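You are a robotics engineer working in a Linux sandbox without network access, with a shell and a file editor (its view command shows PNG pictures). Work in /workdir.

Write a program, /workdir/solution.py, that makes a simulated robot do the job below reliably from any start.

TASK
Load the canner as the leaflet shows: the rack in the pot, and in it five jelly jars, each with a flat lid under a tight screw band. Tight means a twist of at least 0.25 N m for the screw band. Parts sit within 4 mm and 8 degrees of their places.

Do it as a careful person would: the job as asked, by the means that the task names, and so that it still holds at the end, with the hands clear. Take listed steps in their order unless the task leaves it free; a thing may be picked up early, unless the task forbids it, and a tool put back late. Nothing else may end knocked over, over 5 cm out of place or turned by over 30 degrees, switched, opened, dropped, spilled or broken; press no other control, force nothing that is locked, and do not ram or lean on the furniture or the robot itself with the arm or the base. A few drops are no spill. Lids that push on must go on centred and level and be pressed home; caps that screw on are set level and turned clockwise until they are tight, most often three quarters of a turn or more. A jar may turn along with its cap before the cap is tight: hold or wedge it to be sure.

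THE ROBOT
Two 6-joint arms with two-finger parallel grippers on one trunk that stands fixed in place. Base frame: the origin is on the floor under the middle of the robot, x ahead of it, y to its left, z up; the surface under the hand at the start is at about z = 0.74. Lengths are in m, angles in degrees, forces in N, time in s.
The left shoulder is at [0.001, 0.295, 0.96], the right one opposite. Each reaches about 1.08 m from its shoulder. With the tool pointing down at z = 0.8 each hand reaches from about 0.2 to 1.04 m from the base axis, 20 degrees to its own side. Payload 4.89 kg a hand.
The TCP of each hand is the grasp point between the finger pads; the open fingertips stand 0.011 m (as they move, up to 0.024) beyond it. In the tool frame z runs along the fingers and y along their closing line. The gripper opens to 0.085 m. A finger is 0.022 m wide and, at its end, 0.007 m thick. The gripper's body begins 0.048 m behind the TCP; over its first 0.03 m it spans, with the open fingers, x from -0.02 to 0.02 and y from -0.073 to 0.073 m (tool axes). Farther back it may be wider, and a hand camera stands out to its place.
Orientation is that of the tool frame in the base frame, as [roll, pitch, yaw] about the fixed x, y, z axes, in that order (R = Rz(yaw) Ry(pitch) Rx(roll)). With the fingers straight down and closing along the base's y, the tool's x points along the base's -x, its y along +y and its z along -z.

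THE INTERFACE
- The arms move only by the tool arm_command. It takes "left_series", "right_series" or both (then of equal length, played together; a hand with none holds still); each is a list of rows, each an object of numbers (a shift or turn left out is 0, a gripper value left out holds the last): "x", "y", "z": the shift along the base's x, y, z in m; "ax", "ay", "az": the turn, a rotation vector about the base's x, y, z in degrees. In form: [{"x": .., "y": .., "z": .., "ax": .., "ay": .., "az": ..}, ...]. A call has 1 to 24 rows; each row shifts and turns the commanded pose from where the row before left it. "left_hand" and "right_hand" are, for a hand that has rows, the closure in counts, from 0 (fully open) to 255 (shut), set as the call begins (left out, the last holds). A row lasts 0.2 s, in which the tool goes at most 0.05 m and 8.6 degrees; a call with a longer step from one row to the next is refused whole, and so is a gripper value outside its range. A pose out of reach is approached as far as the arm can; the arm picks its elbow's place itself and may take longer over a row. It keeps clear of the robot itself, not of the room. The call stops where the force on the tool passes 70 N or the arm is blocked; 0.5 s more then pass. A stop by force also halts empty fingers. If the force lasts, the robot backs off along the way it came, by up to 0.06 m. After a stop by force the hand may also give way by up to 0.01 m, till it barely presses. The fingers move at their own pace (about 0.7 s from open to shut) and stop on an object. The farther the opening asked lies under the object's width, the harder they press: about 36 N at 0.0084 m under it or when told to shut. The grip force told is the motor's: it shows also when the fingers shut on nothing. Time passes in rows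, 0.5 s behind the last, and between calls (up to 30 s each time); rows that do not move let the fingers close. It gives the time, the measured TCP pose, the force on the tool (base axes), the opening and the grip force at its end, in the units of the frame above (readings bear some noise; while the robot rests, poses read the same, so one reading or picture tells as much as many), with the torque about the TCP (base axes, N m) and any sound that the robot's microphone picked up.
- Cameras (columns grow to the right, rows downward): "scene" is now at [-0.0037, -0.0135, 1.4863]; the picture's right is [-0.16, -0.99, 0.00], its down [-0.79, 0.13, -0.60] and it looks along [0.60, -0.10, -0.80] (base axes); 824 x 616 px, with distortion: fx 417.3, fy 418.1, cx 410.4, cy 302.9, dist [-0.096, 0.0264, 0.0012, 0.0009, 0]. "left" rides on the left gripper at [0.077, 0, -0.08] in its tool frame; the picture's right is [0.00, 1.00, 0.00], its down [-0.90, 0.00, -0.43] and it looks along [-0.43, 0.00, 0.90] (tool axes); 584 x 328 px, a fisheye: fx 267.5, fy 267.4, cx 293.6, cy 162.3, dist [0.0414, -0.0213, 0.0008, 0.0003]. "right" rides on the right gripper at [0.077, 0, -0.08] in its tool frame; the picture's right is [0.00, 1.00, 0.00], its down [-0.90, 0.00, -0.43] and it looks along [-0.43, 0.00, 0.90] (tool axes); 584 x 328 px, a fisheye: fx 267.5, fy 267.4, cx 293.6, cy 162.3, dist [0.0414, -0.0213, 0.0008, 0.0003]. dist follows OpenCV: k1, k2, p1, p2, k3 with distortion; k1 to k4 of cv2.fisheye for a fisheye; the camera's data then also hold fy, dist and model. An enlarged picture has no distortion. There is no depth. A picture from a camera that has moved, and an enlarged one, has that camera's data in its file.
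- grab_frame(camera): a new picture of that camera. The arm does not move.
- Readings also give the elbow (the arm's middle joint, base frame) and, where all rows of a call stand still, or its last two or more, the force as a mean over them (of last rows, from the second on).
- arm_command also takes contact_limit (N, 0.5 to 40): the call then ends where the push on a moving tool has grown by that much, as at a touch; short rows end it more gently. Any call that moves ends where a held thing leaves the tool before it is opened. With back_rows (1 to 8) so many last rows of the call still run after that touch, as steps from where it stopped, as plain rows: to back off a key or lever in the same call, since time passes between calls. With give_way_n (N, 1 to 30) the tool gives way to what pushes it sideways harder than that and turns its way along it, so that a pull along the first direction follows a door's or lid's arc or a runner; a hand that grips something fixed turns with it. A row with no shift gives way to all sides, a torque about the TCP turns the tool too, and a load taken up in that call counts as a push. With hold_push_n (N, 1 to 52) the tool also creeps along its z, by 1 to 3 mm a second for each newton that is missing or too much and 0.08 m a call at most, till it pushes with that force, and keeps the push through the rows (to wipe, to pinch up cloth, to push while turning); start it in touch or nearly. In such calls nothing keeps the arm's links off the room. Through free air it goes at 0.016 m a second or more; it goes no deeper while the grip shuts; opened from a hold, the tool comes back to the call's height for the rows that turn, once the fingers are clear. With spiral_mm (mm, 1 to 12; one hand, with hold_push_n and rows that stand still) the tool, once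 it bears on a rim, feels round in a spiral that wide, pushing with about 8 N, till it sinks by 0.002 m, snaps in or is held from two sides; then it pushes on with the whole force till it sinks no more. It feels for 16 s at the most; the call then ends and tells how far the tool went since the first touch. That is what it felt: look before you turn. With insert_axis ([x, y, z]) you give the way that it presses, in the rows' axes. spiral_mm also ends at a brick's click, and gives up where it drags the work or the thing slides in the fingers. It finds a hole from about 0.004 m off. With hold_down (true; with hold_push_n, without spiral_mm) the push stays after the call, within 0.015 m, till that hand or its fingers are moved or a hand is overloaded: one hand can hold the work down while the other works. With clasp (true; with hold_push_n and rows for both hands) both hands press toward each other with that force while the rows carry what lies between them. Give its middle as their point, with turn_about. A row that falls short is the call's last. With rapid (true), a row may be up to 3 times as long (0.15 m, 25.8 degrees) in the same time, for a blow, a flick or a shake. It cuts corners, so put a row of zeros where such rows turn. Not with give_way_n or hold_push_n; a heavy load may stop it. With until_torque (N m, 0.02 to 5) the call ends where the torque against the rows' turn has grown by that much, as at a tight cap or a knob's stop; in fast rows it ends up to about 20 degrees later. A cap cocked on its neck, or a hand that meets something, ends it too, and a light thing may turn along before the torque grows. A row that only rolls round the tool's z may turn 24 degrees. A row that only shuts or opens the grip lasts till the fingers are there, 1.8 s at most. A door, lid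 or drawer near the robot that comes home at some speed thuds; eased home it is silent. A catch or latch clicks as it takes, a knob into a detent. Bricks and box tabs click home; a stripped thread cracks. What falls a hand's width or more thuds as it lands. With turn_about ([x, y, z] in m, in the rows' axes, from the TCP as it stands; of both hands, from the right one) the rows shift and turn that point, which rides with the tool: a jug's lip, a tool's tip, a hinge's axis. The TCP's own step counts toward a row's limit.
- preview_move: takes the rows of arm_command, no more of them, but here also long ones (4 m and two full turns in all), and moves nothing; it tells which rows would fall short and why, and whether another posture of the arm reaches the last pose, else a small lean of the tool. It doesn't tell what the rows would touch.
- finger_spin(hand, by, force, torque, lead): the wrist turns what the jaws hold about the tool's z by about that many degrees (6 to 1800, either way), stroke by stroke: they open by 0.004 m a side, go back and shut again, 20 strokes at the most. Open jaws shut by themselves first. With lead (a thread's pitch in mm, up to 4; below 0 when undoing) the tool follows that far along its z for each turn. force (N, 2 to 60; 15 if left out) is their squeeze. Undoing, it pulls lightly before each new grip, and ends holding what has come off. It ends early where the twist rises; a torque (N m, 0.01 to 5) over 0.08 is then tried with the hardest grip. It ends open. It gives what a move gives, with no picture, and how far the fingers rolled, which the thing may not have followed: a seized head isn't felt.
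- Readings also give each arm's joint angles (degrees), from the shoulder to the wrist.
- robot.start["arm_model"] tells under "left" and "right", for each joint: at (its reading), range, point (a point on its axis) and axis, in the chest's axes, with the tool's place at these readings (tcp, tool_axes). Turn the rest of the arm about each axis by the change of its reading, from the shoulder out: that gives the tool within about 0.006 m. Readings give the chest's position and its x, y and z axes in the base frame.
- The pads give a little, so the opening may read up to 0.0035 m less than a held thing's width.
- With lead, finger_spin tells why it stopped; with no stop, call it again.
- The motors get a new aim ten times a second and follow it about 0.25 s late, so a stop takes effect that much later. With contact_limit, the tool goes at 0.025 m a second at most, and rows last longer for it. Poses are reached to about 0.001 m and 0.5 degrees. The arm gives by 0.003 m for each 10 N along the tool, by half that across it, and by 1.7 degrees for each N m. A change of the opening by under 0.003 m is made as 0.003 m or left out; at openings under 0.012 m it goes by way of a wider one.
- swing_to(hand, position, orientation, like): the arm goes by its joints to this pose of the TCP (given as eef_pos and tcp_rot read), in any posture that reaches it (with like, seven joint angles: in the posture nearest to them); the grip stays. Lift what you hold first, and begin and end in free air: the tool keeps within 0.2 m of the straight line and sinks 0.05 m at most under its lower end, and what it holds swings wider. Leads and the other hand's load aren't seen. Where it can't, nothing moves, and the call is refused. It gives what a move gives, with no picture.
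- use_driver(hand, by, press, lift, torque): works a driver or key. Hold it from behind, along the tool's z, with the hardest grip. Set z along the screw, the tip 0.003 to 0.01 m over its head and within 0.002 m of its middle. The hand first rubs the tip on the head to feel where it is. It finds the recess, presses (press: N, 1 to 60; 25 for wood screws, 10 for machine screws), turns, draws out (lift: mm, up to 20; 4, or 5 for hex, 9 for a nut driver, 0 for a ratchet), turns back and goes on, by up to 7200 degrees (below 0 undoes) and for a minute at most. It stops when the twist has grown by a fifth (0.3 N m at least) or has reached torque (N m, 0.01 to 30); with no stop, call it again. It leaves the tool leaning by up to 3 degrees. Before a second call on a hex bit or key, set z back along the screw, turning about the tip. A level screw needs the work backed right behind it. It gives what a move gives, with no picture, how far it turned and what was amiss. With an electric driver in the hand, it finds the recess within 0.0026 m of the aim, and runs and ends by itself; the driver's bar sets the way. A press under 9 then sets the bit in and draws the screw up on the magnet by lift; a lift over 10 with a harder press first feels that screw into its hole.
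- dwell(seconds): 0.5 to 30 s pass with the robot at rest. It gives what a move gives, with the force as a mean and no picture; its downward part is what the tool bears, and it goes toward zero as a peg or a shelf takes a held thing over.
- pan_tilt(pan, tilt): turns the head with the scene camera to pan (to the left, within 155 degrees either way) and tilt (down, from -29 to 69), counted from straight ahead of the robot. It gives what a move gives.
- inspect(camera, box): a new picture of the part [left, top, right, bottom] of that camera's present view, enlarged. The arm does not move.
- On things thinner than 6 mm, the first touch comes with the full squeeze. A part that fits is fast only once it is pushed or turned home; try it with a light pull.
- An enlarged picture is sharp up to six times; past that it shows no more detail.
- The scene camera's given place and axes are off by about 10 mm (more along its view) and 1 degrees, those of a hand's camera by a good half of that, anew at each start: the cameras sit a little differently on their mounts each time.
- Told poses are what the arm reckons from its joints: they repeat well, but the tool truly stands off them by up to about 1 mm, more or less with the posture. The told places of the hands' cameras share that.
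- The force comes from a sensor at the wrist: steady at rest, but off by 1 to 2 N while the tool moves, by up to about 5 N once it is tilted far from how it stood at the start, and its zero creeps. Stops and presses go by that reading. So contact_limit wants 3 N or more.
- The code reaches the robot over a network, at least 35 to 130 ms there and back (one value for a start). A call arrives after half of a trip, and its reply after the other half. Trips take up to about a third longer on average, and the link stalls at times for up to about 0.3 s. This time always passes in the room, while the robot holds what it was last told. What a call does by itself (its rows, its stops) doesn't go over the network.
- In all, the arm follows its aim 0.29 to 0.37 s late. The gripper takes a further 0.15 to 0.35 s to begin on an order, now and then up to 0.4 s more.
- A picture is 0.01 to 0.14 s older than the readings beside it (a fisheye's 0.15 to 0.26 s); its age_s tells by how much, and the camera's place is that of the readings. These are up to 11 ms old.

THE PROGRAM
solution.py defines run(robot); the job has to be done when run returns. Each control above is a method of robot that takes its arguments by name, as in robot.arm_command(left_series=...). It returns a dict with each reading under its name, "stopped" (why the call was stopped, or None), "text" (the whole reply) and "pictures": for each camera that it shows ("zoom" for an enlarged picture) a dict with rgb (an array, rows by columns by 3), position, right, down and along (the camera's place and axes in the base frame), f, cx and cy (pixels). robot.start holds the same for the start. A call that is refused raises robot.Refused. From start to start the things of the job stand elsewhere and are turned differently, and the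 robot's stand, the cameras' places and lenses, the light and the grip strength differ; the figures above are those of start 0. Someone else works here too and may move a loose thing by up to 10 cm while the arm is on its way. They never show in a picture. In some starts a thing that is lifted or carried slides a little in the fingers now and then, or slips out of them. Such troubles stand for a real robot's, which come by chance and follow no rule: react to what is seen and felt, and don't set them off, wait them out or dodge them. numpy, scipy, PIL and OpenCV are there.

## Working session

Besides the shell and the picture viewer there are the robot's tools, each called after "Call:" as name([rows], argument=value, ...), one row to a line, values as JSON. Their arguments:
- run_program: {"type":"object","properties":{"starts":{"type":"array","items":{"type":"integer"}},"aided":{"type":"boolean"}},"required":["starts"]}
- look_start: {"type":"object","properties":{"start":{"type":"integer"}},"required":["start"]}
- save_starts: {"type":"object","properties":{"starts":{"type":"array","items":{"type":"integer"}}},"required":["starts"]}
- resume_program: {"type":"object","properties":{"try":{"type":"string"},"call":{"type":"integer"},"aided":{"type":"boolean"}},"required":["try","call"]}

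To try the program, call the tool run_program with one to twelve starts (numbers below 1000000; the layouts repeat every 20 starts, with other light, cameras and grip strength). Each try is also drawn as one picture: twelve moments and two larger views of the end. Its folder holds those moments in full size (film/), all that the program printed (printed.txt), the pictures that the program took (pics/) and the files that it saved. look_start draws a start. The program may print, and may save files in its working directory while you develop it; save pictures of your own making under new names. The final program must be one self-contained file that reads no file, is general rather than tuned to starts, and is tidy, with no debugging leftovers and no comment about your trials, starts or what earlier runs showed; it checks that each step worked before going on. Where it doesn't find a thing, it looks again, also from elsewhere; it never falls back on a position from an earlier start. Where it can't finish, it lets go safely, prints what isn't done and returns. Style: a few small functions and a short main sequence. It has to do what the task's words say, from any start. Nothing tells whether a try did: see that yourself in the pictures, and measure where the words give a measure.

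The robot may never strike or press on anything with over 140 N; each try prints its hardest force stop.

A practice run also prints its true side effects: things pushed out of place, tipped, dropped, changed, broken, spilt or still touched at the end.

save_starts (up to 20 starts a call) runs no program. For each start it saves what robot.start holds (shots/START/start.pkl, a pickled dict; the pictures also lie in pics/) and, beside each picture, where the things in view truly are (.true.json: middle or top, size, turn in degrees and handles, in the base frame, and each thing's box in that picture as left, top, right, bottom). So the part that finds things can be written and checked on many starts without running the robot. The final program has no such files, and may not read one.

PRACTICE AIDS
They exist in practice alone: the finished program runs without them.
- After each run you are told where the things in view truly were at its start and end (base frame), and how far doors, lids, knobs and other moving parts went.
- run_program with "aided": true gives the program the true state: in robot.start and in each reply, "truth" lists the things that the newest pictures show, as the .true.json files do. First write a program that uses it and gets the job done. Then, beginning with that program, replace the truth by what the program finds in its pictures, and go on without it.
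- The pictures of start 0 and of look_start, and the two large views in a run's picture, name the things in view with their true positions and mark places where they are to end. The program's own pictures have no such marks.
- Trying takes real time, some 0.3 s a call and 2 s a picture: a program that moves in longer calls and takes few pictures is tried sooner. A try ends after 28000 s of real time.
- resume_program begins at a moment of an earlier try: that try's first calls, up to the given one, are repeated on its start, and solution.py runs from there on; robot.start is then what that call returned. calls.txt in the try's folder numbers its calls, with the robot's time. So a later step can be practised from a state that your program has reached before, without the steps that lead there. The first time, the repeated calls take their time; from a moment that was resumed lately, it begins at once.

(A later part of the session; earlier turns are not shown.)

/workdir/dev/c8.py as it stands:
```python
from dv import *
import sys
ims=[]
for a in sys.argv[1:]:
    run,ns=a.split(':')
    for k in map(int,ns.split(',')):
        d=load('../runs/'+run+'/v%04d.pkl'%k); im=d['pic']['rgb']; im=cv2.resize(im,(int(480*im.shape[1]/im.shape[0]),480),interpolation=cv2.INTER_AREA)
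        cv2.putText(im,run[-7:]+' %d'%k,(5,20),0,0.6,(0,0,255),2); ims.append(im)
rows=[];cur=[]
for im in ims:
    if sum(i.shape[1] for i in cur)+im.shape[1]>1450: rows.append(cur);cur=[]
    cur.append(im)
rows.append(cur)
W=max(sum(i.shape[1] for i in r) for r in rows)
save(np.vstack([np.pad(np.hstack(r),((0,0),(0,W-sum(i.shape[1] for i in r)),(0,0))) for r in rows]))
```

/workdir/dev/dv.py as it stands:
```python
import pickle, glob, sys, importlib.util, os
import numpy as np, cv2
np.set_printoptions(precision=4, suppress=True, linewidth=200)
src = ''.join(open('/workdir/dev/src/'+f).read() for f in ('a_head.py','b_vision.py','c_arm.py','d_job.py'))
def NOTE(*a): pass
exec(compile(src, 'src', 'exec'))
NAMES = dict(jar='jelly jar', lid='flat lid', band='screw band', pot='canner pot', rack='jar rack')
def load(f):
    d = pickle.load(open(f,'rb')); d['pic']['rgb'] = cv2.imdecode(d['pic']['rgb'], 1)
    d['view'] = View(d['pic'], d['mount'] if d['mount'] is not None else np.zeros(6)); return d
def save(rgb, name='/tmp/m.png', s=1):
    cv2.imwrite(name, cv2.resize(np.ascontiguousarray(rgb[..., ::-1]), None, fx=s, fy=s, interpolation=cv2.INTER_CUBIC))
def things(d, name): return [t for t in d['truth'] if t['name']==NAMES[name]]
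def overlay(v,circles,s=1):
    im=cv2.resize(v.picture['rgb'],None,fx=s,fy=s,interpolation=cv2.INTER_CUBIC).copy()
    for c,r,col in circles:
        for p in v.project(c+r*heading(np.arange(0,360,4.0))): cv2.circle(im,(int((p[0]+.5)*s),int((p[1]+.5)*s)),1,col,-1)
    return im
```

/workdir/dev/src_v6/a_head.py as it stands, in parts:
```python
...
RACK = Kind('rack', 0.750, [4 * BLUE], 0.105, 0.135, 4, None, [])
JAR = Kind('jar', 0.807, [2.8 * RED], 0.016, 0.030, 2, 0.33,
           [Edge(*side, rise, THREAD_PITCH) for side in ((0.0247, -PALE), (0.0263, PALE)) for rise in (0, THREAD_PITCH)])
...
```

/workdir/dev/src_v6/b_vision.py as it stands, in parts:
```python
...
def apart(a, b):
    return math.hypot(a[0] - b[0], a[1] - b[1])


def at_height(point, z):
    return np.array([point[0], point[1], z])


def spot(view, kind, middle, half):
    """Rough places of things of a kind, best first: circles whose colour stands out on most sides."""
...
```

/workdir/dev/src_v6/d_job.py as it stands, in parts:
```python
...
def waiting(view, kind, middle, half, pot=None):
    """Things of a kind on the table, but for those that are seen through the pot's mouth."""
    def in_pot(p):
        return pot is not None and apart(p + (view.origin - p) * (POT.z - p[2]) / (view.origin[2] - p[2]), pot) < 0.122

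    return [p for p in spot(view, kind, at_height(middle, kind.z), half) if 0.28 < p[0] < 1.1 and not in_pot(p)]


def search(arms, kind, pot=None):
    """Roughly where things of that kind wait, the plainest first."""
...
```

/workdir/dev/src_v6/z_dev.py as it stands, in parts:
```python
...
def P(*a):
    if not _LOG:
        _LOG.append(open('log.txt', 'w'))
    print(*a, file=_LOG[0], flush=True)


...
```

```bash
cd /workdir; cut -c1-200 runs/030_start48/log.txt | head -24; cd dev; python3 c8.py 030_start48:3,5,7,9 2>&1 | tail -1; ls ../runs/030_start48 | head -30
```

```text
   1    2.1 l 7  [0.45, 0.4199, 1.1002] d [ 0.  -0.1  0.2] [-179.9, 0.1, -179.8] F [0.1, -0.7, 0.1] T [0.09, 0.01, 0.0] w 0.0852 0.0   
   2    4.1 r 6  [0.4496, -0.4202, 1.0999] d [-0.4 -0.2 -0.1] [180.0, 0.1, -180.0] F [0.3, 0.0, -0.7] T [0.01, 0.05, -0.01] w 0.0852 0.0   
   4 PIC scene grab load_rack/search/overviews
   6 PIC scene grab load_rack/search/overviews
   7    9.7 l 12  [0.6745, 0.0103, 0.9998] d [-0.2 -0.6 -0.2] [179.9, -0.2, 156.7] F [-0.6, -0.7, 0.4] T [0.1, -0.08, -0.01] w 0.0852 0.1   
   8 PIC left grab put_rack/load_rack/look_from
   9   12.3 l 9  [0.787, 0.3149, 1.0] d [0.4 0.5 0. ] [180.0, 0.0, -178.0] F [-0.5, -0.1, -0.1] T [0.01, -0.07, -0.02] w 0.0852 0.0   
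  10 PIC left grab put_rack/load_rack/look_from
  # trouble load_rack the rack is not where it was
  11   15.2 l 10  [0.4503, 0.42, 1.0996] d [ 0.3  0.  -0.4] [179.9, 0.1, -180.0] F [-0.2, -0.3, 0.0] T [0.05, -0.04, -0.01] w 0.0852 0.1   
  13 PIC scene grab load_rack/search/overviews
  15 PIC scene grab load_rack/search/overviews
  16   20.9 l 12  [0.6738, 0.0107, 0.9998] d [-0.9 -0.2 -0.2] [-179.8, 0.0, 156.9] F [-0.4, 0.0, -0.9] T [-0.01, -0.05, -0.01] w 0.0852 0.0   
  17 PIC left grab put_rack/load_rack/look_from
  18   23.6 l 9  [0.7879, 0.315, 0.9995] d [ 1.3  0.6 -0.5] [180.0, -0.2, -177.7] F [-0.5, -0.8, -0.4] T [0.11, -0.09, -0.01] w 0.0852 0.1   
  19 PIC left grab put_rack/load_rack/look_from
  # trouble load_rack the rack is not where it was
  20   26.4 l 10  [0.4498, 0.4199, 1.1003] d [-0.2 -0.1  0.3] [-179.8, 0.1, 179.9] F [-0.8, -0.8, 0.0] T [0.13, -0.11, -0.02] w 0.0852 0.2   
  22 PIC scene grab load_rack/search/overviews
  24 PIC scene grab load_rack/search/overviews
  25   31.9 l 12  [0.6739, 0.0105, 1.0004] d [-0.8 -0.4  0.4] [179.9, 0.0, 156.9] F [-0.5, -0.6, 0.3] T [0.1, -0.08, -0.02] w 0.0852 0.0   
  26 PIC left grab put_rack/load_rack/look_from
  27   34.5 l 9  [0.7867, 0.3147, 0.9998] d [ 0.1  0.3 -0.2] [179.7, -0.2, -178.0] F [-0.2, -0.4, -0.5] T [0.05, -0.04, 0.0] w 0.0852 0.2   
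  28 PIC left grab put_rack/load_rack/look_from
FileNotFoundError: [Errno 2] No such file or directory: '../runs/030_start48/v0003.pkl'
calls.txt
film
film.png
log.txt
pics
printed.txt
solution.py
v0004.pkl
v0006.pkl
v0008.pkl
v0010.pkl
v0013.pkl
v0015.pkl
v0017.pkl
v0019.pkl
v0022.pkl
v0024.pkl
v0026.pkl
v0028.pkl
v0031.pkl
v0033.pkl
v0035.pkl
v0037.pkl
v0040.pkl
v0042.pkl
v0044.pkl
v0046.pkl
```

```bash
cd /workdir; grep -B2 -A12 "# twist" runs/030_start59/log.txt | cut -c1-250 | head -48; cat dev/l8.py
```

```text
 357  498.1 r 1 {'hand': 118} [0.5969, -0.001, 0.9934] d [ 1.  -0.1 -0.2] [179.5, 75.1, -153.9] F [0.21, -1.37, 1.83] T [-0.03, 0.24, 0.29] w 0.0573 41.9   
 358  499.7 l 24 {'until_torque': 0.34, 'turn_about': [0.00039999999999995595, -0.0002, 0.0]} [0.6001, 0.0004, 1.0471] d [0.5 0.2 0.6] [-179.9, -0.2, 38.4] F [-0.8, -1.1, -3.7] T [0.23, -0.19, -0.02] w 0.0592 41.8 stopped in row 3 (left hand): the to
  # twist stopped in row 3 (left hand): the torque grew by the amount asked; the commanded pose is now the measured one [ 0.23 -0.19 -0.02]
 359  500.8 l 1 {'turn_about': [0.00039999999999995595, -0.0002, 0.0]} [0.6003, 0.0003, 1.0471] d [ 0.2 -0.1  0. ] [180.0, -0.1, 37.7] F [-0.8, -1.1, -3.5] T [0.1, 0.0, 0.39] w 0.0592 41.6   
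  # top up 0.43
 360 PIC left grab twist/turn_tight/STATE
   TRUE jar [0.601, 0.0, 0.998] y-148 t0 | lid [0.6, 0.001, 1.038] y144 t0 | band [0.601, 0.0, 1.033] y62 t0 | pot [0.72, 0.022, 0.79] y-97 t0 | rack [0.719, 0.021, 0.814] y46 t0 REL -150
 361  502.4 r 1 {'hand': 0} [0.5973, -0.0012, 0.9932] d [ 0.4 -0.2 -0.2] [179.5, 75.1, -154.5] F [0.62, -1.16, 1.62] T [-0.04, 0.28, 0.28] w 0.0853 0.0   
 362  504.2 r 5  [0.5323, -0.0333, 1.0131] d [-0.2  0.3  0.5] [179.5, 75.1, -154.5] F [1.5, -1.1, 1.4] T [-0.06, 0.33, 0.27] w 0.0853 0.1   
 363  505.1 r 1  [0.5325, -0.0331, 1.013] d [ 0.2  0.2 -0.1] [-178.7, 74.9, -152.7] F [0.9, -1.1, 1.4] T [-0.06, 0.3, 0.22] w 0.0853 0.1   
 364  508.1 r 11  [0.4493, -0.4202, 1.1005] d [-0.7 -0.2  0.5] [179.9, 0.2, 179.9] F [-0.3, 0.2, 0.0] T [-0.03, -0.01, -0.03] w 0.0853 0.2   
 365  512.1 l 16  [0.6616, 0.0739, 0.9944] d [-0.7  0.4 -0.6] [-179.9, -0.1, 150.9] F [-1.0, -1.1, -3.0] T [0.15, -0.13, 0.01] w 0.0592 42.0   
 366 PIC left insp resettle/settle/set_down
     fit capped jar {'free_height': True} [0.6616 0.0738 0.9884] sup 0.92 spot [1.89] err(away,side,z) [0.6 0.1 0.4] tilt 0
  # in hand [-0.  -0.1  0.5]
--
 403  574.8 l 1 {'hand': 118} [0.5967, 0.0017, 0.9944] d [-0.1  0.  -0.1] [179.4, 75.0, 152.8] F [1.42, 3.56, -0.31] T [-0.1, -0.01, -0.66] w 0.0568 41.7   
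 404  576.3 r 24 {'until_torque': 0.34, 'turn_about': [0.0006999999999999229, -0.0004, 0.0]} [0.5997, -0.0, 1.0475] d [ 0.4 -0.4  0.6] [-179.8, -0.1, -48.9] F [-0.5, 0.8, -2.4] T [-0.1, -0.07, -0.1] w 0.0588 41.5 stopped in row 4 (right hand): the to
  # twist stopped in row 4 (right hand): the torque grew by the amount asked; the commanded pose is now the measured one [-0.1  -0.07 -0.1 ]
 405  577.3 r 1 {'turn_about': [0.0006999999999999229, -0.0004, 0.0]} [0.5998, -0.0, 1.0476] d [ 0.1 -0.   0.1] [-179.8, -0.1, -49.7] F [-0.6, -0.2, -2.6] T [-0.1, 0.05, 0.2] w 0.0588 42.3   
  # top up 0.22
 406  578.2 r 1 {'turn_about': [0.0006999999999999229, -0.0004, 0.0]} [0.5997, -0.0001, 1.0476] d [-0.1 -0.1  0. ] [-179.8, -0.1, -50.5] F [-1.3, -0.5, -3.5] T [0.03, -0.28, 0.59] w 0.0588 42.1   
  # top up 0.61
 407 PIC right grab twist/turn_tight/STATE
   TRUE jar [0.6, 0.0, 0.997] y26 t0 | lid [0.599, 0.0, 1.038] y-55 t0 | pot [0.72, 0.022, 0.79] y-97 t0 | rack [0.719, 0.021, 0.814] y46 t0 
 408  579.9 l 1 {'hand': 0} [0.5967, 0.0014, 0.9945] d [ 0.  -0.3  0.1] [179.8, 74.9, 152.3] F [1.76, 4.05, -0.46] T [-0.14, -0.06, -0.65] w 0.0848 0.0   
 409  581.6 l 5  [0.5322, 0.0343, 1.014] d [0.3 0.5 0.1] [179.8, 74.9, 152.3] F [2.1, 3.8, -0.7] T [-0.11, -0.04, -0.66] w 0.0848 0.0   
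 410  582.5 l 1  [0.5322, 0.0342, 1.0141] d [ 0.  -0.1  0.1] [179.8, 74.9, 152.3] F [2.4, 3.3, -0.4] T [-0.06, 0.01, -0.6] w 0.0848 0.1   
 411  585.5 l 11  [0.4492, 0.4198, 1.1002] d [-0.8 -0.2  0.2] [-180.0, 0.1, -179.8] F [-0.6, -0.6, 0.1] T [0.1, -0.12, -0.01] w 0.0848 0.0   
 412  589.3 r 15  [0.6503, -0.0156, 0.9942] d [ 0.2  0.  -0.8] [-179.8, 0.0, -161.9] F [-0.6, 0.3, -2.2] T [-0.05, -0.07, -0.01] w 0.0588 41.4   
 413 PIC right insp resettle/settle/set_down
--
 453  654.5 l 1 {'hand': 118} [0.5963, 0.0022, 0.994] d [-0.1  0.4  0. ] [179.1, 75.3, 152.7] F [1.33, 4.83, -0.18] T [-0.11, 0.01, -0.66] w 0.0575 41.9   
 454  655.8 r 24 {'until_torque': 0.34, 'turn_about': [-0.0006000000000000449, -0.0003, 0.0]} [0.6005, -0.0001, 1.0467] d [-0.1 -0.4  0.6] [179.9, 0.2, -46.5] F [-1.0, -0.5, -3.5] T [-0.02, -0.3, -0.05] w 0.0584 41.8 stopped in row 3 (right hand): th
  # twist stopped in row 3 (right hand): the torque grew by the amount asked; the commanded pose is now the measured one [-0.02 -0.3  -0.05]
 455  656.8 r 1 {'turn_about': [-0.0006000000000000449, -0.0003, 0.0]} [0.6006, -0.0001, 1.0467] d [0.1 0.  0. ] [179.9, 0.2, -47.4] F [-0.7, -0.5, -3.4] T [-0.19, -0.05, 0.38] w 0.0584 42.2   
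  # top up 0.41000000000000003
 456 PIC right grab twist/turn_tight/STATE
   TRUE jar [0.601, 0.0, 0.997] y13 t0 | lid [0.6, -0.001, 1.037] y17 t0 | band [0.6, 0.0, 1.033] y-79 t0 | pot [0.72, 0.022, 0.79] y-97 t0 | rack [0.718, 0.019, 0.814] y45 t0 REL -92
 457  658.2 l 1 {'hand': 0} [0.5964, 0.0018, 0.9941] d [ 0.1 -0.4  0.1] [179.4, 75.3, 152.3] F [1.79, 4.06, -0.24] T [-0.08, 0.01, -0.66] w 0.0853 0.1   
 458  660.0 l 5  [0.5315, 0.0345, 1.0134] d [-0.1  0.3 -0.1] [179.4, 75.3, 152.3] F [1.2, 3.4, -0.6] T [-0.07, -0.04, -0.56] w 0.0853 0.0   
 459  660.9 l 1  [0.5315, 0.0344, 1.0136] d [ 0.  -0.1  0.2] [179.4, 75.3, 152.3] F [1.4, 3.4, -0.7] T [-0.07, -0.05, -0.56] w 0.0853 0.1   
 460  664.0 l 12  [0.4497, 0.4202, 1.1011] d [-0.3  0.2  1.1] [-180.0, 0.2, -179.7] F [-1.1, -0.7, 0.4] T [0.12, -0.16, -0.03] w 0.0853 0.0   
 461  669.6 r 24  [0.7207, -0.0532, 0.9987] d [ 1.1  0.1 -0.3] [-179.9, -0.1, 123.3] F [-0.4, 0.4, -2.9] T [-0.07, -0.06, -0.02] w 0.0584 42.0   
 462  671.2 r 3  [0.7302, -0.0573, 0.9947] d [-0.4  0.3 -0. ] [-179.8, -0.1, 107.4] F [-0.4, 0.4, -2.6] T [-0.06, -0.03, -0.03] w 0.0584 42.4   
 463 PIC right insp resettle/settle/set_down
     fit capped jar {'free_height': True} [ 0.7301 -0.057   0.989 ] sup 0.89 spot [1.89] err(away,side,z) [0.1 0.1 0. ] tilt 1
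--
import re,sys
for run in sys.argv[1:]:
    print('==',run); L=open(f'{run}/log.txt').read().split('\n')
    for i,l in enumerate(L):
        if 'until_torque' in l:
            rel=lambda r:[re.search(r'REL (-?\d+)',x)[1] for x in r if 'REL' in x]
            h=[x.split('height')[1] for x in L[:i] if '# height' in x][-2:]
            prev=[x for x in L[:i] if re.match(r'\s*\d+\s+[\d.]+ '+l.split()[2]+' ',x)][-1]
            g=lambda x:(re.search(r'\] \[([^]]*)\] F',x)[1],re.search(r' T \[([^]]*)\]',x)[1].split(',')[2],re.search(r' w ([\d.]+ [\d.]+)',x)[1])
            print(l.split()[0],l.split()[2],'before',rel(L[:i])[-1:],'after',rel(L[i:])[:2],g(prev)[:2],'->',g(l),re.search(r'row \d+',l)[0] if 'row' in l else None,h[-1])
```

```bash
cd /workdir; python3 - <<'EOF'
import re,glob
for run in sorted(glob.glob('runs/030_*')):
    L=open(f'{run}/log.txt').read().split('\n'); out=[]
    for i,l in enumerate(L):
        if 'until_torque' in l:
            tr=lambda r:[x for x in r if 'TRUE' in x]
            rel=lambda x:(re.search(r'REL (-?\d+)',x) or [0,None])[1]
            b=rel(tr(L[:i])[-1]); a=[rel(x) for x in tr(L[i:])[:2]]
            tops=[float(x.split()[-1]) for x in L[i:i+8] if 'top up' in x]
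            d=[None if (b is None or x is None) else (int(b)-int(x)+180)%360-180 for x in a]
            out.append('%s r%s %s'%(d,re.search(r'row (\d+)',l)[1],[round(t,2) for t in tops]))
    print(run[-7:],' | '.join(out))
EOF
cd dev; python3 c8.py 030_start48:6,10
```

```text
start40 [5, 6] r6 [0.59] | [None, None] r4 [0.35] | [4, 4] r3 [0.42] | [3, 3] r3 [0.37] | [4, 4] r3 [0.43]
start42 [4, 4] r7 [0.47] | [3, 3] r4 [0.41] | [4, 4] r4 [0.51] | [None, None] r3 [0.39] | [4, 3] r4 [0.51]
start44 [None, None] r4 [0.42] | [4, 4] r4 [0.44] | [3, 4] r3 [0.39] | [5, 4] r4 [0.29, 0.34] | [4, 4] r7 [0.51]
start46 [3, 3] r3 [0.36] | [4, 5] r4 [0.48] | [6, 6] r11 [0.47] | [None, None] r7 [0.52] | [4, 4] r4 [0.37]
start48 
start49 [3, 3] r4 [0.42] | [None, None] r4 [0.38] | [4, 4] r3 [0.45] | [4, 3] r3 [0.52] | [5, 4] r5 [0.38]
start51 [3, 3] r3 [0.44] | [4, 5] r4 [0.44] | [None, None] r3 [0.45] | [4, 4] r3 [0.5] | [3, 4] r3 [0.4]
start52 [4, 4] r3 [0.42] | [None, None] r3 [0.39] | [4, 4] r3 [0.38] | [4, 5] r3 [0.5] | [4, 3] r4 [0.36]
start53 [None, None] r3 [0.39] | [4, 3] r4 [0.51] | [3, 4] r4 [0.44] | [5, 5] r4 [0.39] | [4, 4] r3 [0.43]
start56 [None, None] r4 [0.47] | [5, 4] r3 [0.46] | [4, 5] r4 [0.49] | [3, 4] r3 [0.19, 0.49] | [4, 5] r3 [0.41]
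start58 [4, 4] r4 [0.48] | [None, None] r3 [0.37] | [4, 5] r4 [0.51] | [5, 5] r4 [0.36] | [4, 4] r3 [0.31]
start59 [3, 4] r3 [0.43] | [None, None] r4 [0.22, 0.61] | [2, 2] r3 [0.41] | [18, 19] r11 [0.4] | [4, 4] r4 [0.42]
```

View /tmp/m.png

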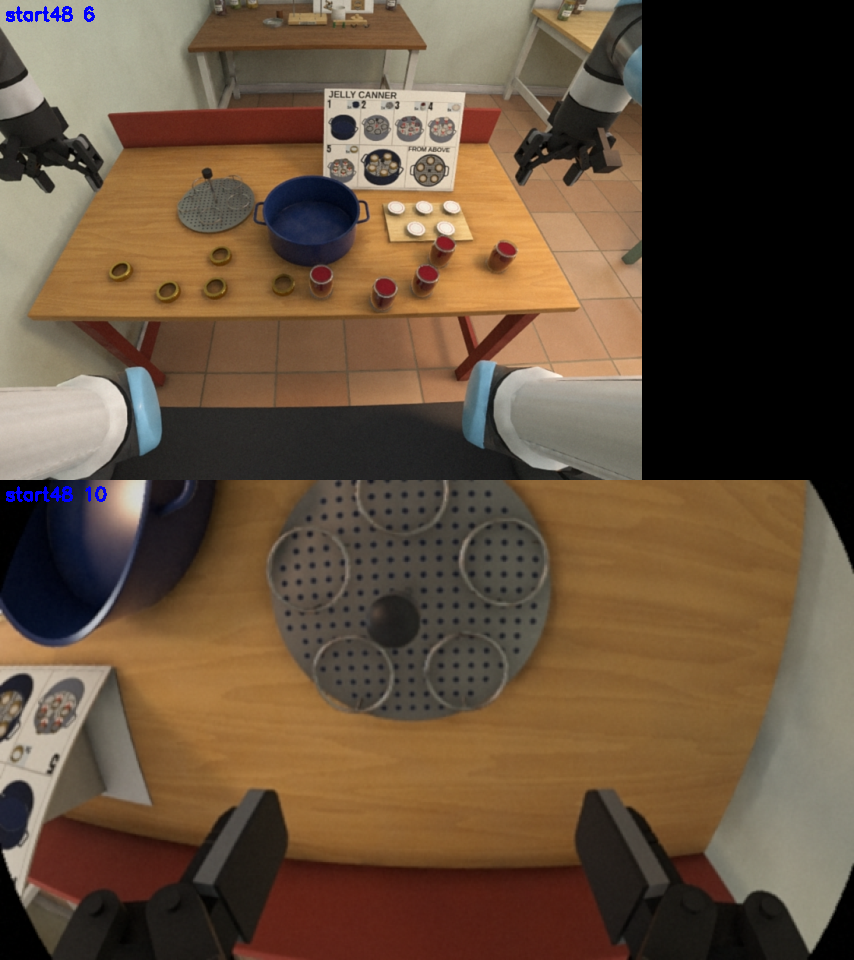

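```bash
cd /workdir; grep -B8 -A10 "fit jar FAILS" runs/030_start40/log.txt | cut -c1-170; echo; grep -B5 -A8 "fit jar FAILS" runs/030_start42/log.txt | cut -c1-170; echo;  grep -B14 -A3 "# trouble" runs/030_start51/log.txt | cut -c1-170; echo; grep -B60 -A30 "# trouble" runs/030_start40/log.txt | grep -E "#|fit|TRUE|PIC" | cut -c1-190; cat dev/dv.py
```

```text
  # placed [-0.4  0.   0. ]
  74 PIC right grab place/settle/STATE
   TRUE jar [0.695, -0.105, 0.793] y104 t0 | pot [0.617, -0.112, 0.79] y-86 t0 | rack [0.617, -0.111, 0.814] y-85 t0 
  75  113.9 r 14 {'hand': 40} [0.403, -0.2064, 0.9253] d [-0.1  0.5  0.3] [180.0, -0.2, 77.2] F [0.4, 0.1, 0.5] T [-0.01, 0.05, 0.02] w 0.0719 0.0   
  76 PIC right grab put_five/place/approach
  # plan jar 1 [ 0.4025 -0.2056  0.807 ] [-102.    0.] [-102.    0.]
  77  115.5 r 3  [0.4023, -0.2061, 0.8551] d [-0.2 -0.5  0.1] [-179.9, 0.4, 77.8] F [0.6, -0.5, 0.4] T [0.08, 0.07, 0.02] w 0.0719 0.0   
  78 PIC right insp put_five/place/approach
     fit jar FAILS near [ 0.4025 -0.2056  0.807 ] sup 0.15
  79  117.1 r 3  [0.4021, -0.2059, 0.9249] d [-0.2  0.2 -0.1] [179.9, 0.3, 77.8] F [-0.1, 0.5, -0.3] T [-0.06, -0.01, 0.02] w 0.0719 0.0   
  80  118.2 r 2 {'hand': 40} [0.4032, -0.2054, 0.9249] d [ 0.7  0.2 -0.1] [179.9, -0.2, 77.8] F [0.0, 0.1, -0.2] T [-0.02, 0.01, 0.01] w 0.0719 0.1   
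  81 PIC right grab put_five/place/approach
  # plan jar 1 [ 0.3625 -0.2888  0.807 ] [-101.    0.] [-102.    0.]
  82  119.9 r 4 {'hand': 40} [0.3624, -0.2886, 0.9247] d [-0.1  0.2 -0.3] [179.8, 0.0, 79.5] F [0.1, 1.1, 0.3] T [-0.16, 0.01, 0.01] w 0.0719 0.0   
  83  121.2 r 3  [0.3618, -0.2894, 0.8556] d [-0.7 -0.6  0.6] [-179.8, 0.2, 79.5] F [0.0, 0.3, 0.0] T [-0.04, 0.0, 0.02] w 0.0719 0.1   
  84 PIC right insp put_five/place/approach
     fit jar  [ 0.3688 -0.2859  0.807 ] sup 0.52 spot [] err(away,side,z) [0.7 1.9 0. ] tilt 0
  85  122.6 r 2 {'hand': 40} [0.3692, -0.2853, 0.8397] d [ 0.4  0.6 -0.3] [-180.0, -0.2, 79.5] F [0.0, 0.4, 0.4] T [-0.05, -0.01, 0.02] w 0.0719 0.0   
  86  125.0 r 8 {'contact_limit': 4} [0.3686, -0.2863, 0.8049] d [-0.2 -0.4 -0.1] [179.9, -0.2, 79.5] F [0.0, -0.2, 0.1] T [0.04, 0.01, 0.02] w 0.0719 0.0   

  47 PIC right grab put_five/place/approach
  # plan jar 0 [ 0.4494 -0.0219  0.807 ] [32.  0.] [31.  0.]
  48   80.9 r 3 {'hand': 40} [0.4492, -0.0218, 0.9252] d [-0.2  0.1  0.2] [179.9, 0.5, -148.5] F [0.3, 0.5, -0.3] T [-0.06, 0.05, -0.01] w 0.0724 0.1   
  49   82.3 r 3  [0.4491, -0.0223, 0.8555] d [-0.3 -0.4  0.5] [-179.9, -0.3, -148.1] F [-0.4, 0.5, 0.3] T [-0.07, -0.04, 0.0] w 0.072 0.0   
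  50 PIC right insp put_five/place/approach
     fit jar FAILS near [ 0.4494 -0.0219  0.807 ] sup 0.11
  51   84.0 r 3  [0.45, -0.0222, 0.9246] d [ 0.9  0.1 -0.4] [-179.9, -0.2, -148.1] F [-0.6, -0.2, -0.8] T [0.02, -0.07, -0.02] w 0.0724 0.0   
  52   85.2 r 2 {'hand': 40} [0.4492, -0.0215, 0.925] d [-0.2  0.4  0. ] [-179.9, -0.2, -148.1] F [-0.1, -0.1, -0.6] T [0.02, -0.01, -0.02] w 0.0724 0.0   
  53 PIC right grab put_five/place/approach
  # plan jar 0 [ 0.4769 -0.1144  0.807 ] [26.  0.] [31.  0.]
  54   87.0 r 4 {'hand': 40} [0.4766, -0.1147, 0.925] d [-0.3 -0.3  0. ] [179.9, -0.2, -153.8] F [-0.5, 0.7, 0.0] T [-0.1, -0.06, -0.01] w 0.0724 0.0   
  55   88.5 r 3  [0.4762, -0.1143, 0.8555] d [-0.7  0.1  0.5] [-179.8, 0.2, -153.8] F [0.2, 0.3, 0.3] T [-0.04, 0.04, 0.0] w 0.072 0.0   
  56 PIC right insp put_five/place/approach
     fit jar  [ 0.4729 -0.1134  0.807 ] sup 0.70 spot [] err(away,side,z) [0.2 0.6 0. ] tilt 0

     fit rack [ 0.6704 -0.0499  0.754 ] -67.3 80 err [-1.6  0.1  0. ] -0.3
  75  107.1 r 3  [0.7482, -0.0436, 0.8522] d [ 0.5 -0.5  0.3] [179.8, 0.0, 3.5] F [-0.9, 0.6, -3.0] T [-0.08, -0.12, 0.01] w 0.0572 30.5   
  76  110.4 r 15 {'contact_limit': 4} [0.7472, -0.0427, 0.8191] d [-0.5  0.4  7.2] [-179.8, 0.0, 3.5] F [-0.9, 1.0, -2.0] T [-0.14, -0.11, 0.0] w 0.0572 31.1 stopped in r
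  # left [-0.5  0.4  1.2]
  77  111.7 r 1 {'hand': 40} [0.7472, -0.0427, 0.8192] d [0.  0.  0.1] [-179.8, 0.0, 3.5] F [-0.89, 0.82, -0.43] T [-0.13, -0.09, 0.0] w 0.0716 0.1   
  78  113.1 r 4  [0.7475, -0.0427, 0.9252] d [0.3 0.  0.2] [-179.8, -0.1, 3.5] F [-0.6, 0.4, -0.2] T [-0.05, -0.09, -0.01] w 0.0716 0.1   
  79 PIC right insp put_five/place/settle
     fit jar  [ 0.7476 -0.0429  0.821 ] sup 0.71 spot [] err(away,side,z) [ 0.4 -0.1 -0. ] tilt 0
  # placed [-0.6  0.6  0. ]
  80 PIC right grab place/settle/STATE
   TRUE jar [0.748, -0.043, 0.793] y12 t0 | pot [0.672, -0.051, 0.79] y-84 t0 | rack [0.671, -0.05, 0.814] y-157 t0 
  81  118.9 r 24 {'hand': 40} [0.5333, -0.3978, 0.9251] d [ 0.4 -0.6  0. ] [179.8, 0.1, 172.7] F [-0.3, 0.6, -0.5] T [-0.1, -0.03, -0.01] w 0.0716 0.1   
  82  122.1 r 13 {'hand': 40} [0.4272, -0.5754, 0.9248] d [ 1.2 -0.4 -0.2] [179.8, -0.2, 77.4] F [0.4, 0.0, -0.5] T [0.01, 0.04, 0.0] w 0.0716 0.1   
  83 PIC right grab put_five/place/approach
  # trouble place the jar is not where it was
  84  125.7 r 14  [0.4499, -0.4193, 1.1005] d [-0.1  0.7  0.5] [-180.0, 0.5, 180.0] F [-0.4, -0.2, -0.3] T [0.03, -0.06, 0.01] w 0.0716 0.1   
  85  129.1 l 13  [0.6716, -0.051, 0.9995] d [ 0.5 -0.6 -0.5] [179.8, -0.1, -173.9] F [0.1, -0.2, -0.5] T [0.02, 0.02, 0.0] w 0.0599 0.0   
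  86 PIC left grab place_again/survey/look_from

 231 PIC right insp put_five/place/approach
     fit lid  [ 0.6303 -0.4949  0.764 ] sup 1.00 spot [] err(away,side,z) [ 0.1 -1.3  0. ] tilt 0
 237 PIC right insp place/settle/set_down
     fit lid {'free_height': True} [ 0.6478 -0.1822  0.9084] sup 0.99 spot [] err(away,side,z) [ 0.8 -0.9 -0.6] tilt 0
  # in hand [-0.1 -0.4 -0.9]
     fit jar  [ 0.648  -0.1846  0.821 ] sup 0.66 spot [] err(away,side,z) [-1.6 -0.9 -0. ] tilt 0
  # left [ 0.2  0.4 -0.3]
 242 PIC right insp put_five/place/settle
     fit lid  [ 0.6451 -0.1854  0.834 ] sup 0.97 spot [] err(away,side,z) [-0.5 -1.   0. ] tilt 0
  # placed [-3.  -0.8  0. ]
 243 PIC right grab place/settle/STATE
   TRUE jar [0.648, -0.183, 0.793] y-19 t0 | lid [0.644, -0.185, 0.833] y-79 t0 | pot [0.617, -0.112, 0.79] y-86 t0 | rack [0.617, -0.112, 0.814] y-86 t0 
 249 PIC right insp place/settle/set_down
     fit lid {'free_height': True} [ 0.6484 -0.1814  0.9097] sup 0.99 spot [] err(away,side,z) [-0.4 -0.4  0.7] tilt 0
  # in hand [ 0.1  0.5 -0. ]
     fit jar  [ 0.6455 -0.185   0.821 ] sup 0.71 spot [] err(away,side,z) [-1.  -0.4 -0. ] tilt 0
  # left [ 0.4 -0.1  0.4]
 254 PIC right insp put_five/place/settle
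     fit lid  [ 0.6431 -0.1855  0.834 ] sup 0.98 spot [] err(away,side,z) [-0.5 -0.   0. ] tilt 0
  # placed [-2.4 -0.6  0. ]
 255 PIC right grab place/settle/STATE
   TRUE jar [0.645, -0.184, 0.793] y-19 t0 | lid [0.643, -0.185, 0.833] y-79 t0 | pot [0.617, -0.112, 0.79] y-86 t0 | rack [0.617, -0.112, 0.814] y-86 t0 
 261 PIC right insp place/settle/set_down
     fit lid {'free_height': True} [ 0.648  -0.1817  0.9085] sup 0.99 spot [] err(away,side,z) [ 0.3 -0.  -0.5] tilt 0
  # in hand [-0.2  0.7 -0.3]
     fit jar  [ 0.6451 -0.1851  0.821 ] sup 0.68 spot [] err(away,side,z) [-1.2 -0.9 -0. ] tilt 0
  # left [-0.  -0.4  0.4]
 266 PIC right insp put_five/place/settle
     fit lid  [ 0.6436 -0.1861  0.834 ] sup 0.97 spot [] err(away,side,z) [-0.1 -0.6  0. ] tilt 0
  # placed [-1.4 -1.   0. ]
 267 PIC right grab place/settle/STATE
   TRUE jar [0.645, -0.184, 0.793] y-19 t0 | lid [0.643, -0.186, 0.833] y-79 t0 | pot [0.617, -0.112, 0.79] y-86 t0 | rack [0.617, -0.112, 0.814] y-86 t0 
  # trouble place the lid does not stay in its place
 270 PIC right grab place_again/survey/look_from
     fit pot {'window': 0.015} [ 0.6178 -0.1122  0.841 ] sup 0.58 spot [1.76] err(away,side,z) [ 0.8 -0.3  0.5] tilt 0
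     fit rack [ 0.6176 -0.1126  0.754 ] 4.4 110 err [ 0.6 -0.6  0. ] 0.4
 272 PIC right insp put_five/place_again/look_from
     fit lid  [ 0.6441 -0.1855  0.834 ] sup 0.99 spot [1.76] err(away,side,z) [1.2 0.3 0. ] tilt 0
  # plan lid 4 [-50.   0.]
 274 PIC right insp put_five/place_again/resettle
     fit lid  [ 0.6446 -0.1864  0.834 ] sup 0.98 spot [1.76] err(away,side,z) [1.2 1.1 0. ] tilt 0
 280 PIC right insp resettle/settle/set_down
     fit lid {'free_height': True} [ 0.6479 -0.1843  0.9084] sup 1.00 spot [1.76] err(away,side,z) [0.8 0.5 0.4] tilt 0
  # in hand [-0.   0.3 -0.6]
     fit jar  [ 0.6456 -0.1854  0.821 ] sup 0.65 spot [1.76] err(away,side,z) [ 1.2  1.  -0. ] tilt 0
  # left [0.3 0.2 0.3]
 285 PIC right insp place_again/resettle/settle
     fit lid  [ 0.646  -0.1848  0.834 ] sup 0.99 spot [1.76] err(away,side,z) [1.3 0.2 0. ] tilt 0
  # placed [0.4 0.6 0. ]
import pickle, glob, sys, importlib.util, os
import numpy as np, cv2
np.set_printoptions(precision=4, suppress=True, linewidth=200)
src = ''.join(open('/workdir/dev/src/'+f).read() for f in ('a_head.py','b_vision.py','c_arm.py','d_job.py'))
def NOTE(*a): pass
exec(compile(src, 'src', 'exec'))
NAMES = dict(jar='jelly jar', lid='flat lid', band='screw band', pot='canner pot', rack='jar rack')
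def load(f):
    d = pickle.load(open(f,'rb')); d['pic']['rgb'] = cv2.imdecode(d['pic']['rgb'], 1)
    d['view'] = View(d['pic'], d['mount'] if d['mount'] is not None else np.zeros(6)); return d
def save(rgb, name='/tmp/m.png', s=1):
    cv2.imwrite(name, cv2.resize(np.ascontiguousarray(rgb[..., ::-1]), None, fx=s, fy=s, interpolation=cv2.INTER_CUBIC))
def things(d, name): return [t for t in d['truth'] if t['name']==NAMES[name]]
def overlay(v,circles,s=1):
    im=cv2.resize(v.picture['rgb'],None,fx=s,fy=s,interpolation=cv2.INTER_CUBIC).copy()
    for c,r,col in circles:
        for p in v.project(c+r*heading(np.arange(0,360,4.0))): cv2.circle(im,(int((p[0]+.5)*s),int((p[1]+.5)*s)),1,col,-1)
    return im
```

```bash
cd /workdir/dev; cat > d1.py <<'EOF'
from dv import *
import dv
d=load('../runs/030_start51/v0083.pkl'); print([t['centre'] for t in things(d,'jar')], d['p'])
dv.LIMIT=0.3
print(spot(d['view'],JAR,at_height(d['p'],JAR.z),0.16), dv.SC)
rows=[]
for f in sorted(glob.glob('../runs/0[23]*/v00[0-4]*.pkl')):
    raw=pickle.load(open(f,'rb'))
    if 'load_rack' not in raw['stack'] or 'calibrate' in raw['stack'] or not raw['truth']: continue
    d=load(f); T=things(d,'rack'); P=things(d,'pot')
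    if not T or not P: continue
    t=np.array(T[0]['centre']); pot=np.array(P[0]['centre'])
    if apart(t,pot)<0.05: continue
    if d['cam']!='scene' and apart(d['p'],t)>0.12: continue
    out=[]
    for h in (4,6,8,10):
        k=RACK._replace(hidden=h)
        mid,half=((0.7,0),0.85) if d['cam']=='scene' else (d['p'],0.16)
        pts=spot(d['view'],k,at_height(mid,k.z),half); sc=list(dv.SC)
        ok=waiting(d['view'],k,mid,half,pot)
        c=[(s,apart(p,t)) for p,s in zip(pts,sc) if any(apart(p,o)<1e-6 for o in ok)]
        good=[x for x in c if x[1]<0.06]; bad=[x for x in c if x[1]>=0.06]
        out.append('%.1f(%2.0f)/%.1f'%(good[0][0] if good else 0,good[0][1]*1000 if good else 0,bad[0][0] if bad else 0))
    rows.append((d['cam']=='scene', round(d['p'][2],2) if d['p'] else 0, f[8:],*out))
seen=set()
for r in sorted(rows):
    key=(r[0],r[1],r[2].split('/')[0].split('_')[1])
    if key in seen: continue
    seen.add(key); print(*r)
EOF
python3 d1.py; python3 c8.py 030_start51:83
```

```text
[[0.461, -0.161, 0.779], [0.51, -0.457, 0.779], [0.702, -0.122, 0.793], [0.748, -0.043, 0.793], [0.436, -0.582, 0.779]] [0.4272, -0.5754, 0.9248]
[] []
False 0.92 024_start10/v0019.pkl 1.8( 7)/0.0 2.2( 3)/0.0 2.3( 3)/0.0 2.4( 3)/0.0
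False 0.92 024_start5/v0021.pkl 1.6( 9)/0.0 2.2( 0)/0.0 2.4( 0)/0.0 2.4( 0)/0.0
False 0.92 026_start0/v0020.pkl 1.6( 6)/0.0 2.3( 6)/0.0 2.4( 6)/0.0 2.5( 3)/0.0
False 0.92 027_start4/v0020.pkl 1.5( 5)/0.0 2.1( 5)/0.0 2.3( 5)/0.0 2.4( 5)/0.0
False 0.92 027_start6/v0020.pkl 1.7(10)/0.0 2.2( 2)/0.0 2.4( 2)/0.0 2.4( 2)/0.0
False 0.92 028_start17/v0020.pkl 1.1(12)/0.0 1.8(12)/0.0 2.3( 5)/0.0 2.4( 5)/0.0
False 0.92 029_start2/v0022.pkl 1.7( 1)/0.0 2.4( 1)/0.0 2.6( 1)/0.0 2.7( 1)/0.0
False 0.92 030_start42/v0020.pkl 1.6( 3)/0.0 2.2( 3)/0.0 2.4( 3)/0.0 2.5( 3)/0.0
False 0.92 030_start46/v0020.pkl 1.7( 6)/0.0 2.2( 3)/0.0 2.3( 3)/0.0 2.4( 3)/0.0
False 0.92 030_start51/v0022.pkl 1.7( 1)/0.0 2.3( 1)/0.0 2.5( 1)/0.0 2.6( 1)/0.0
False 0.92 030_start58/v0020.pkl 1.8( 4)/0.0 2.4( 4)/0.0 2.5( 4)/0.0 2.6( 4)/0.0
False 0.92 030_start59/v0020.pkl 1.6( 6)/0.0 2.2( 3)/0.0 2.3( 3)/0.0 2.4( 3)/0.0
False 0.93 021_start14/v0019.pkl 1.5( 4)/0.0 2.1( 4)/0.0 2.2( 4)/0.0 2.3( 4)/0.0
False 0.93 021_start17/v0019.pkl 1.4( 4)/0.0 2.2( 4)/0.0 2.4( 4)/0.0 2.4( 4)/0.0
False 0.93 021_start3/v0019.pkl 1.7( 4)/0.0 2.2( 4)/0.0 2.3( 4)/0.0 2.4( 4)/0.0
False 0.93 024_start1/v0019.pkl 1.7( 1)/0.0 2.3( 1)/0.0 2.4( 1)/0.0 2.5( 1)/0.0
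False 0.93 024_start15/v0019.pkl 1.5( 8)/0.0 2.2( 3)/0.0 2.3( 3)/0.0 2.4( 3)/0.0
False 0.93 024_start5/v0019.pkl 1.9( 6)/0.0 2.3( 6)/0.0 2.3( 6)/0.0 2.4( 6)/0.0
False 0.93 024_start7/v0019.pkl 1.6(11)/0.0 2.2( 7)/0.0 2.3( 4)/0.0 2.5( 4)/0.0
False 0.93 025_start29/v0020.pkl 1.7( 3)/0.0 2.2( 3)/0.0 2.4( 3)/0.0 2.4( 3)/0.0
False 0.93 025_start32/v0020.pkl 1.2(14)/0.0 2.0( 8)/0.0 2.3( 4)/0.0 2.4( 4)/0.0
False 0.93 026_start0/v0022.pkl 1.5( 9)/0.0 2.2( 1)/0.0 2.4( 1)/0.0 2.5( 1)/0.0
False 0.93 026_start12/v0020.pkl 1.2( 7)/0.0 2.0( 7)/0.0 2.2( 3)/0.0 2.3( 3)/0.0
False 0.93 026_start2/v0020.pkl 1.8( 7)/0.0 2.3( 7)/0.0 2.6( 3)/0.0 2.7( 3)/0.0
False 0.93 026_start4/v0020.pkl 1.5( 4)/0.0 2.1( 4)/0.0 2.3( 5)/0.0 2.3( 4)/0.0
False 0.93 026_start6/v0020.pkl 1.9( 6)/0.0 2.2( 6)/0.0 2.4( 2)/0.0 2.4( 2)/0.0
False 0.93 030_start40/v0020.pkl 1.4( 5)/0.0 2.1( 5)/0.0 2.2( 5)/0.0 2.3( 5)/0.0
False 0.93 030_start44/v0020.pkl 1.7( 2)/0.0 2.2( 2)/0.0 2.3( 2)/0.0 2.4( 2)/0.0
False 0.93 030_start49/v0020.pkl 1.6( 6)/0.0 2.1( 6)/0.0 2.2( 6)/0.0 2.3( 6)/0.0
False 0.93 030_start51/v0020.pkl 1.6( 1)/0.0 2.3( 1)/0.0 2.5( 1)/0.0 2.6( 1)/0.0
False 0.93 030_start52/v0020.pkl 1.0(15)/0.0 1.7( 4)/0.0 2.2( 4)/0.0 2.2( 4)/0.0
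False 0.93 030_start53/v0020.pkl 1.9( 3)/0.0 2.5( 3)/0.0 2.6( 3)/0.0 2.7( 3)/0.0
False 0.93 030_start56/v0020.pkl 1.5( 4)/0.0 2.1( 4)/0.0 2.3( 5)/0.0 2.4( 4)/0.0
False 0.93 030_start59/v0022.pkl 1.8( 8)/0.0 2.2( 0)/0.0 2.3( 0)/0.0 2.3( 0)/0.0
False 1.0 021_start14/v0009.pkl 2.2( 3)/0.0 2.2( 3)/0.0 2.3( 9)/0.0 2.3( 9)/0.0
False 1.0 021_start17/v0009.pkl 2.1(10)/0.0 2.3( 6)/0.0 2.4(10)/0.0 2.5(10)/0.0
False 1.0 021_start3/v0009.pkl 2.6( 5)/0.0 2.6( 5)/0.0 2.7( 5)/0.0 2.7( 5)/0.0
False 1.0 024_start1/v0009.pkl 1.6( 8)/0.0 2.4( 3)/0.0 2.5( 3)/0.0 2.6( 3)/0.0
False 1.0 024_start10/v0009.pkl 2.4( 6)/0.0 2.4( 6)/0.0 2.5( 6)/0.0 2.5( 6)/0.0
False 1.0 024_start15/v0009.pkl 2.2( 8)/0.0 2.3( 9)/0.0 2.4( 9)/0.0 2.4( 9)/0.0
False 1.0 024_start5/v0009.pkl 2.1(12)/0.0 2.2(12)/0.0 2.3(11)/0.0 2.3(11)/0.0
False 1.0 024_start7/v0009.pkl 2.4( 7)/0.0 2.4( 7)/0.0 2.5( 2)/0.0 2.5( 2)/0.0
False 1.0 025_start29/v0010.pkl 1.1( 6)/0.0 1.9( 6)/0.0 2.4(10)/0.0 2.5(10)/0.0
False 1.0 025_start32/v0010.pkl 2.3( 2)/0.0 2.4( 2)/0.0 2.4( 2)/0.0 2.5( 2)/0.0
False 1.0 026_start0/v0010.pkl 2.4( 3)/0.0 2.5( 3)/0.0 2.5(12)/0.0 2.6( 3)/0.0
False 1.0 026_start12/v0010.pkl 2.0( 6)/0.0 2.1( 6)/0.0 2.2( 6)/0.0 2.3( 6)/0.0
False 1.0 026_start2/v0010.pkl 2.4( 8)/0.0 2.5( 8)/0.0 2.6( 8)/0.0 2.7( 7)/0.0
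False 1.0 026_start4/v0010.pkl 1.9( 8)/0.0 2.3( 8)/0.0 2.4( 8)/0.0 2.4( 8)/0.0
False 1.0 026_start6/v0010.pkl 2.3( 3)/0.0 2.4( 5)/0.0 2.5( 5)/0.0 2.5( 5)/0.0
False 1.0 030_start40/v0010.pkl 1.7( 4)/0.0 2.2(10)/0.0 2.3(10)/0.0 2.4(10)/0.0
False 1.0 030_start42/v0010.pkl 1.5( 4)/0.0 2.3( 4)/0.0 2.5( 5)/0.0 2.6( 5)/0.0
False 1.0 030_start44/v0010.pkl 2.2( 5)/0.0 2.3( 5)/0.0 2.4( 5)/0.0 2.4( 5)/0.0
False 1.0 030_start46/v0010.pkl 1.6( 3)/0.0 2.2(12)/0.0 2.3(12)/0.0 2.4(12)/0.0
False 1.0 030_start48/v0010.pkl 1.0( 6)/0.0 1.8( 6)/0.0 2.4( 6)/0.0 2.5( 6)/0.0
False 1.0 030_start49/v0010.pkl 2.3( 2)/0.0 2.4( 2)/0.0 2.4( 2)/0.0 2.5( 2)/0.0
False 1.0 030_start51/v0010.pkl 2.4( 4)/0.0 2.5( 4)/0.0 2.5( 4)/0.0 2.6(12)/0.0
False 1.0 030_start52/v0010.pkl 2.3( 5)/0.0 2.3( 5)/0.0 2.3( 5)/0.0 2.4( 5)/0.0
False 1.0 030_start53/v0010.pkl 2.1( 6)/0.0 2.6( 6)/0.0 2.7( 6)/0.0 2.8( 6)/0.0
False 1.0 030_start56/v0010.pkl 2.3( 3)/0.0 2.3( 3)/0.0 2.4( 3)/0.0 2.4( 3)/0.0
False 1.0 030_start58/v0010.pkl 2.5( 6)/0.0 2.6( 6)/0.0 2.6( 6)/0.0 2.7( 6)/0.0
False 1.0 030_start59/v0010.pkl 1.4(11)/0.0 2.2(11)/0.0 2.3(11)/0.0 2.3(11)/0.0
True 0 025_start29/v0004.pkl 2.3(43)/0.4 2.4(43)/0.6 2.5(43)/0.8 2.6(43)/1.1
True 0 025_start32/v0004.pkl 2.2(32)/0.5 2.2(32)/0.7 2.3(32)/0.9 2.4(24)/1.0
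True 0 026_start0/v0004.pkl 2.4(21)/0.4 2.4(21)/0.6 2.5(21)/0.8 2.5(21)/1.0
True 0 026_start12/v0004.pkl 2.1(23)/0.6 2.2(23)/0.8 2.3(23)/0.9 2.4(23)/1.1
True 0 026_start17/v0004.pkl 2.3(24)/0.5 2.4(24)/0.6 2.4(24)/0.9 2.5(24)/1.0
True 0 026_start2/v0004.pkl 2.5(23)/0.4 2.6(23)/0.6 2.7(23)/1.1 2.7(23)/1.6
True 0 026_start4/v0004.pkl 2.2(17)/0.0 2.2(17)/0.5 2.3(17)/0.7 2.3(17)/1.1
True 0 026_start6/v0004.pkl 2.2( 7)/0.4 2.3( 7)/0.6 2.4( 7)/0.8 2.4( 7)/1.2
True 0 030_start40/v0004.pkl 2.3( 8)/0.4 2.3( 8)/0.7 2.4( 8)/1.0 2.4( 8)/1.2
True 0 030_start42/v0004.pkl 2.2(33)/0.0 2.3(33)/0.4 2.4(33)/0.9 2.5(33)/1.4
True 0 030_start44/v0004.pkl 2.4( 9)/0.3 2.5( 9)/0.5 2.5( 9)/0.8 2.6( 9)/1.3
True 0 030_start46/v0004.pkl 2.2(19)/0.4 2.3(19)/0.6 2.3(19)/0.9 2.4(26)/1.2
True 0 030_start48/v0004.pkl 2.1(36)/0.4 2.2(36)/0.6 2.3(41)/0.8 2.4(41)/1.2
True 0 030_start49/v0004.pkl 2.3(19)/1.0 2.4(19)/1.5 2.5(19)/0.8 2.6(19)/1.1
True 0 030_start51/v0004.pkl 2.4(15)/0.5 2.4(15)/0.6 2.5(15)/1.0 2.6(15)/1.4
True 0 030_start52/v0004.pkl 2.1(15)/0.5 2.2(15)/0.7 2.2(19)/0.9 2.3(19)/1.0
True 0 030_start53/v0004.pkl 2.5( 8)/0.5 2.6( 8)/0.7 2.7( 8)/0.8 2.7( 8)/1.1
True 0 030_start56/v0004.pkl 2.4(17)/0.4 2.4(17)/0.5 2.5(17)/0.7 2.5(17)/1.2
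True 0 030_start58/v0004.pkl 2.4(41)/0.5 2.4(41)/0.7 2.5(41)/0.9 2.6(38)/1.0
True 0 030_start59/v0004.pkl 2.2(28)/0.5 2.3(21)/0.7 2.3(28)/0.8 2.4(28)/1.2
```

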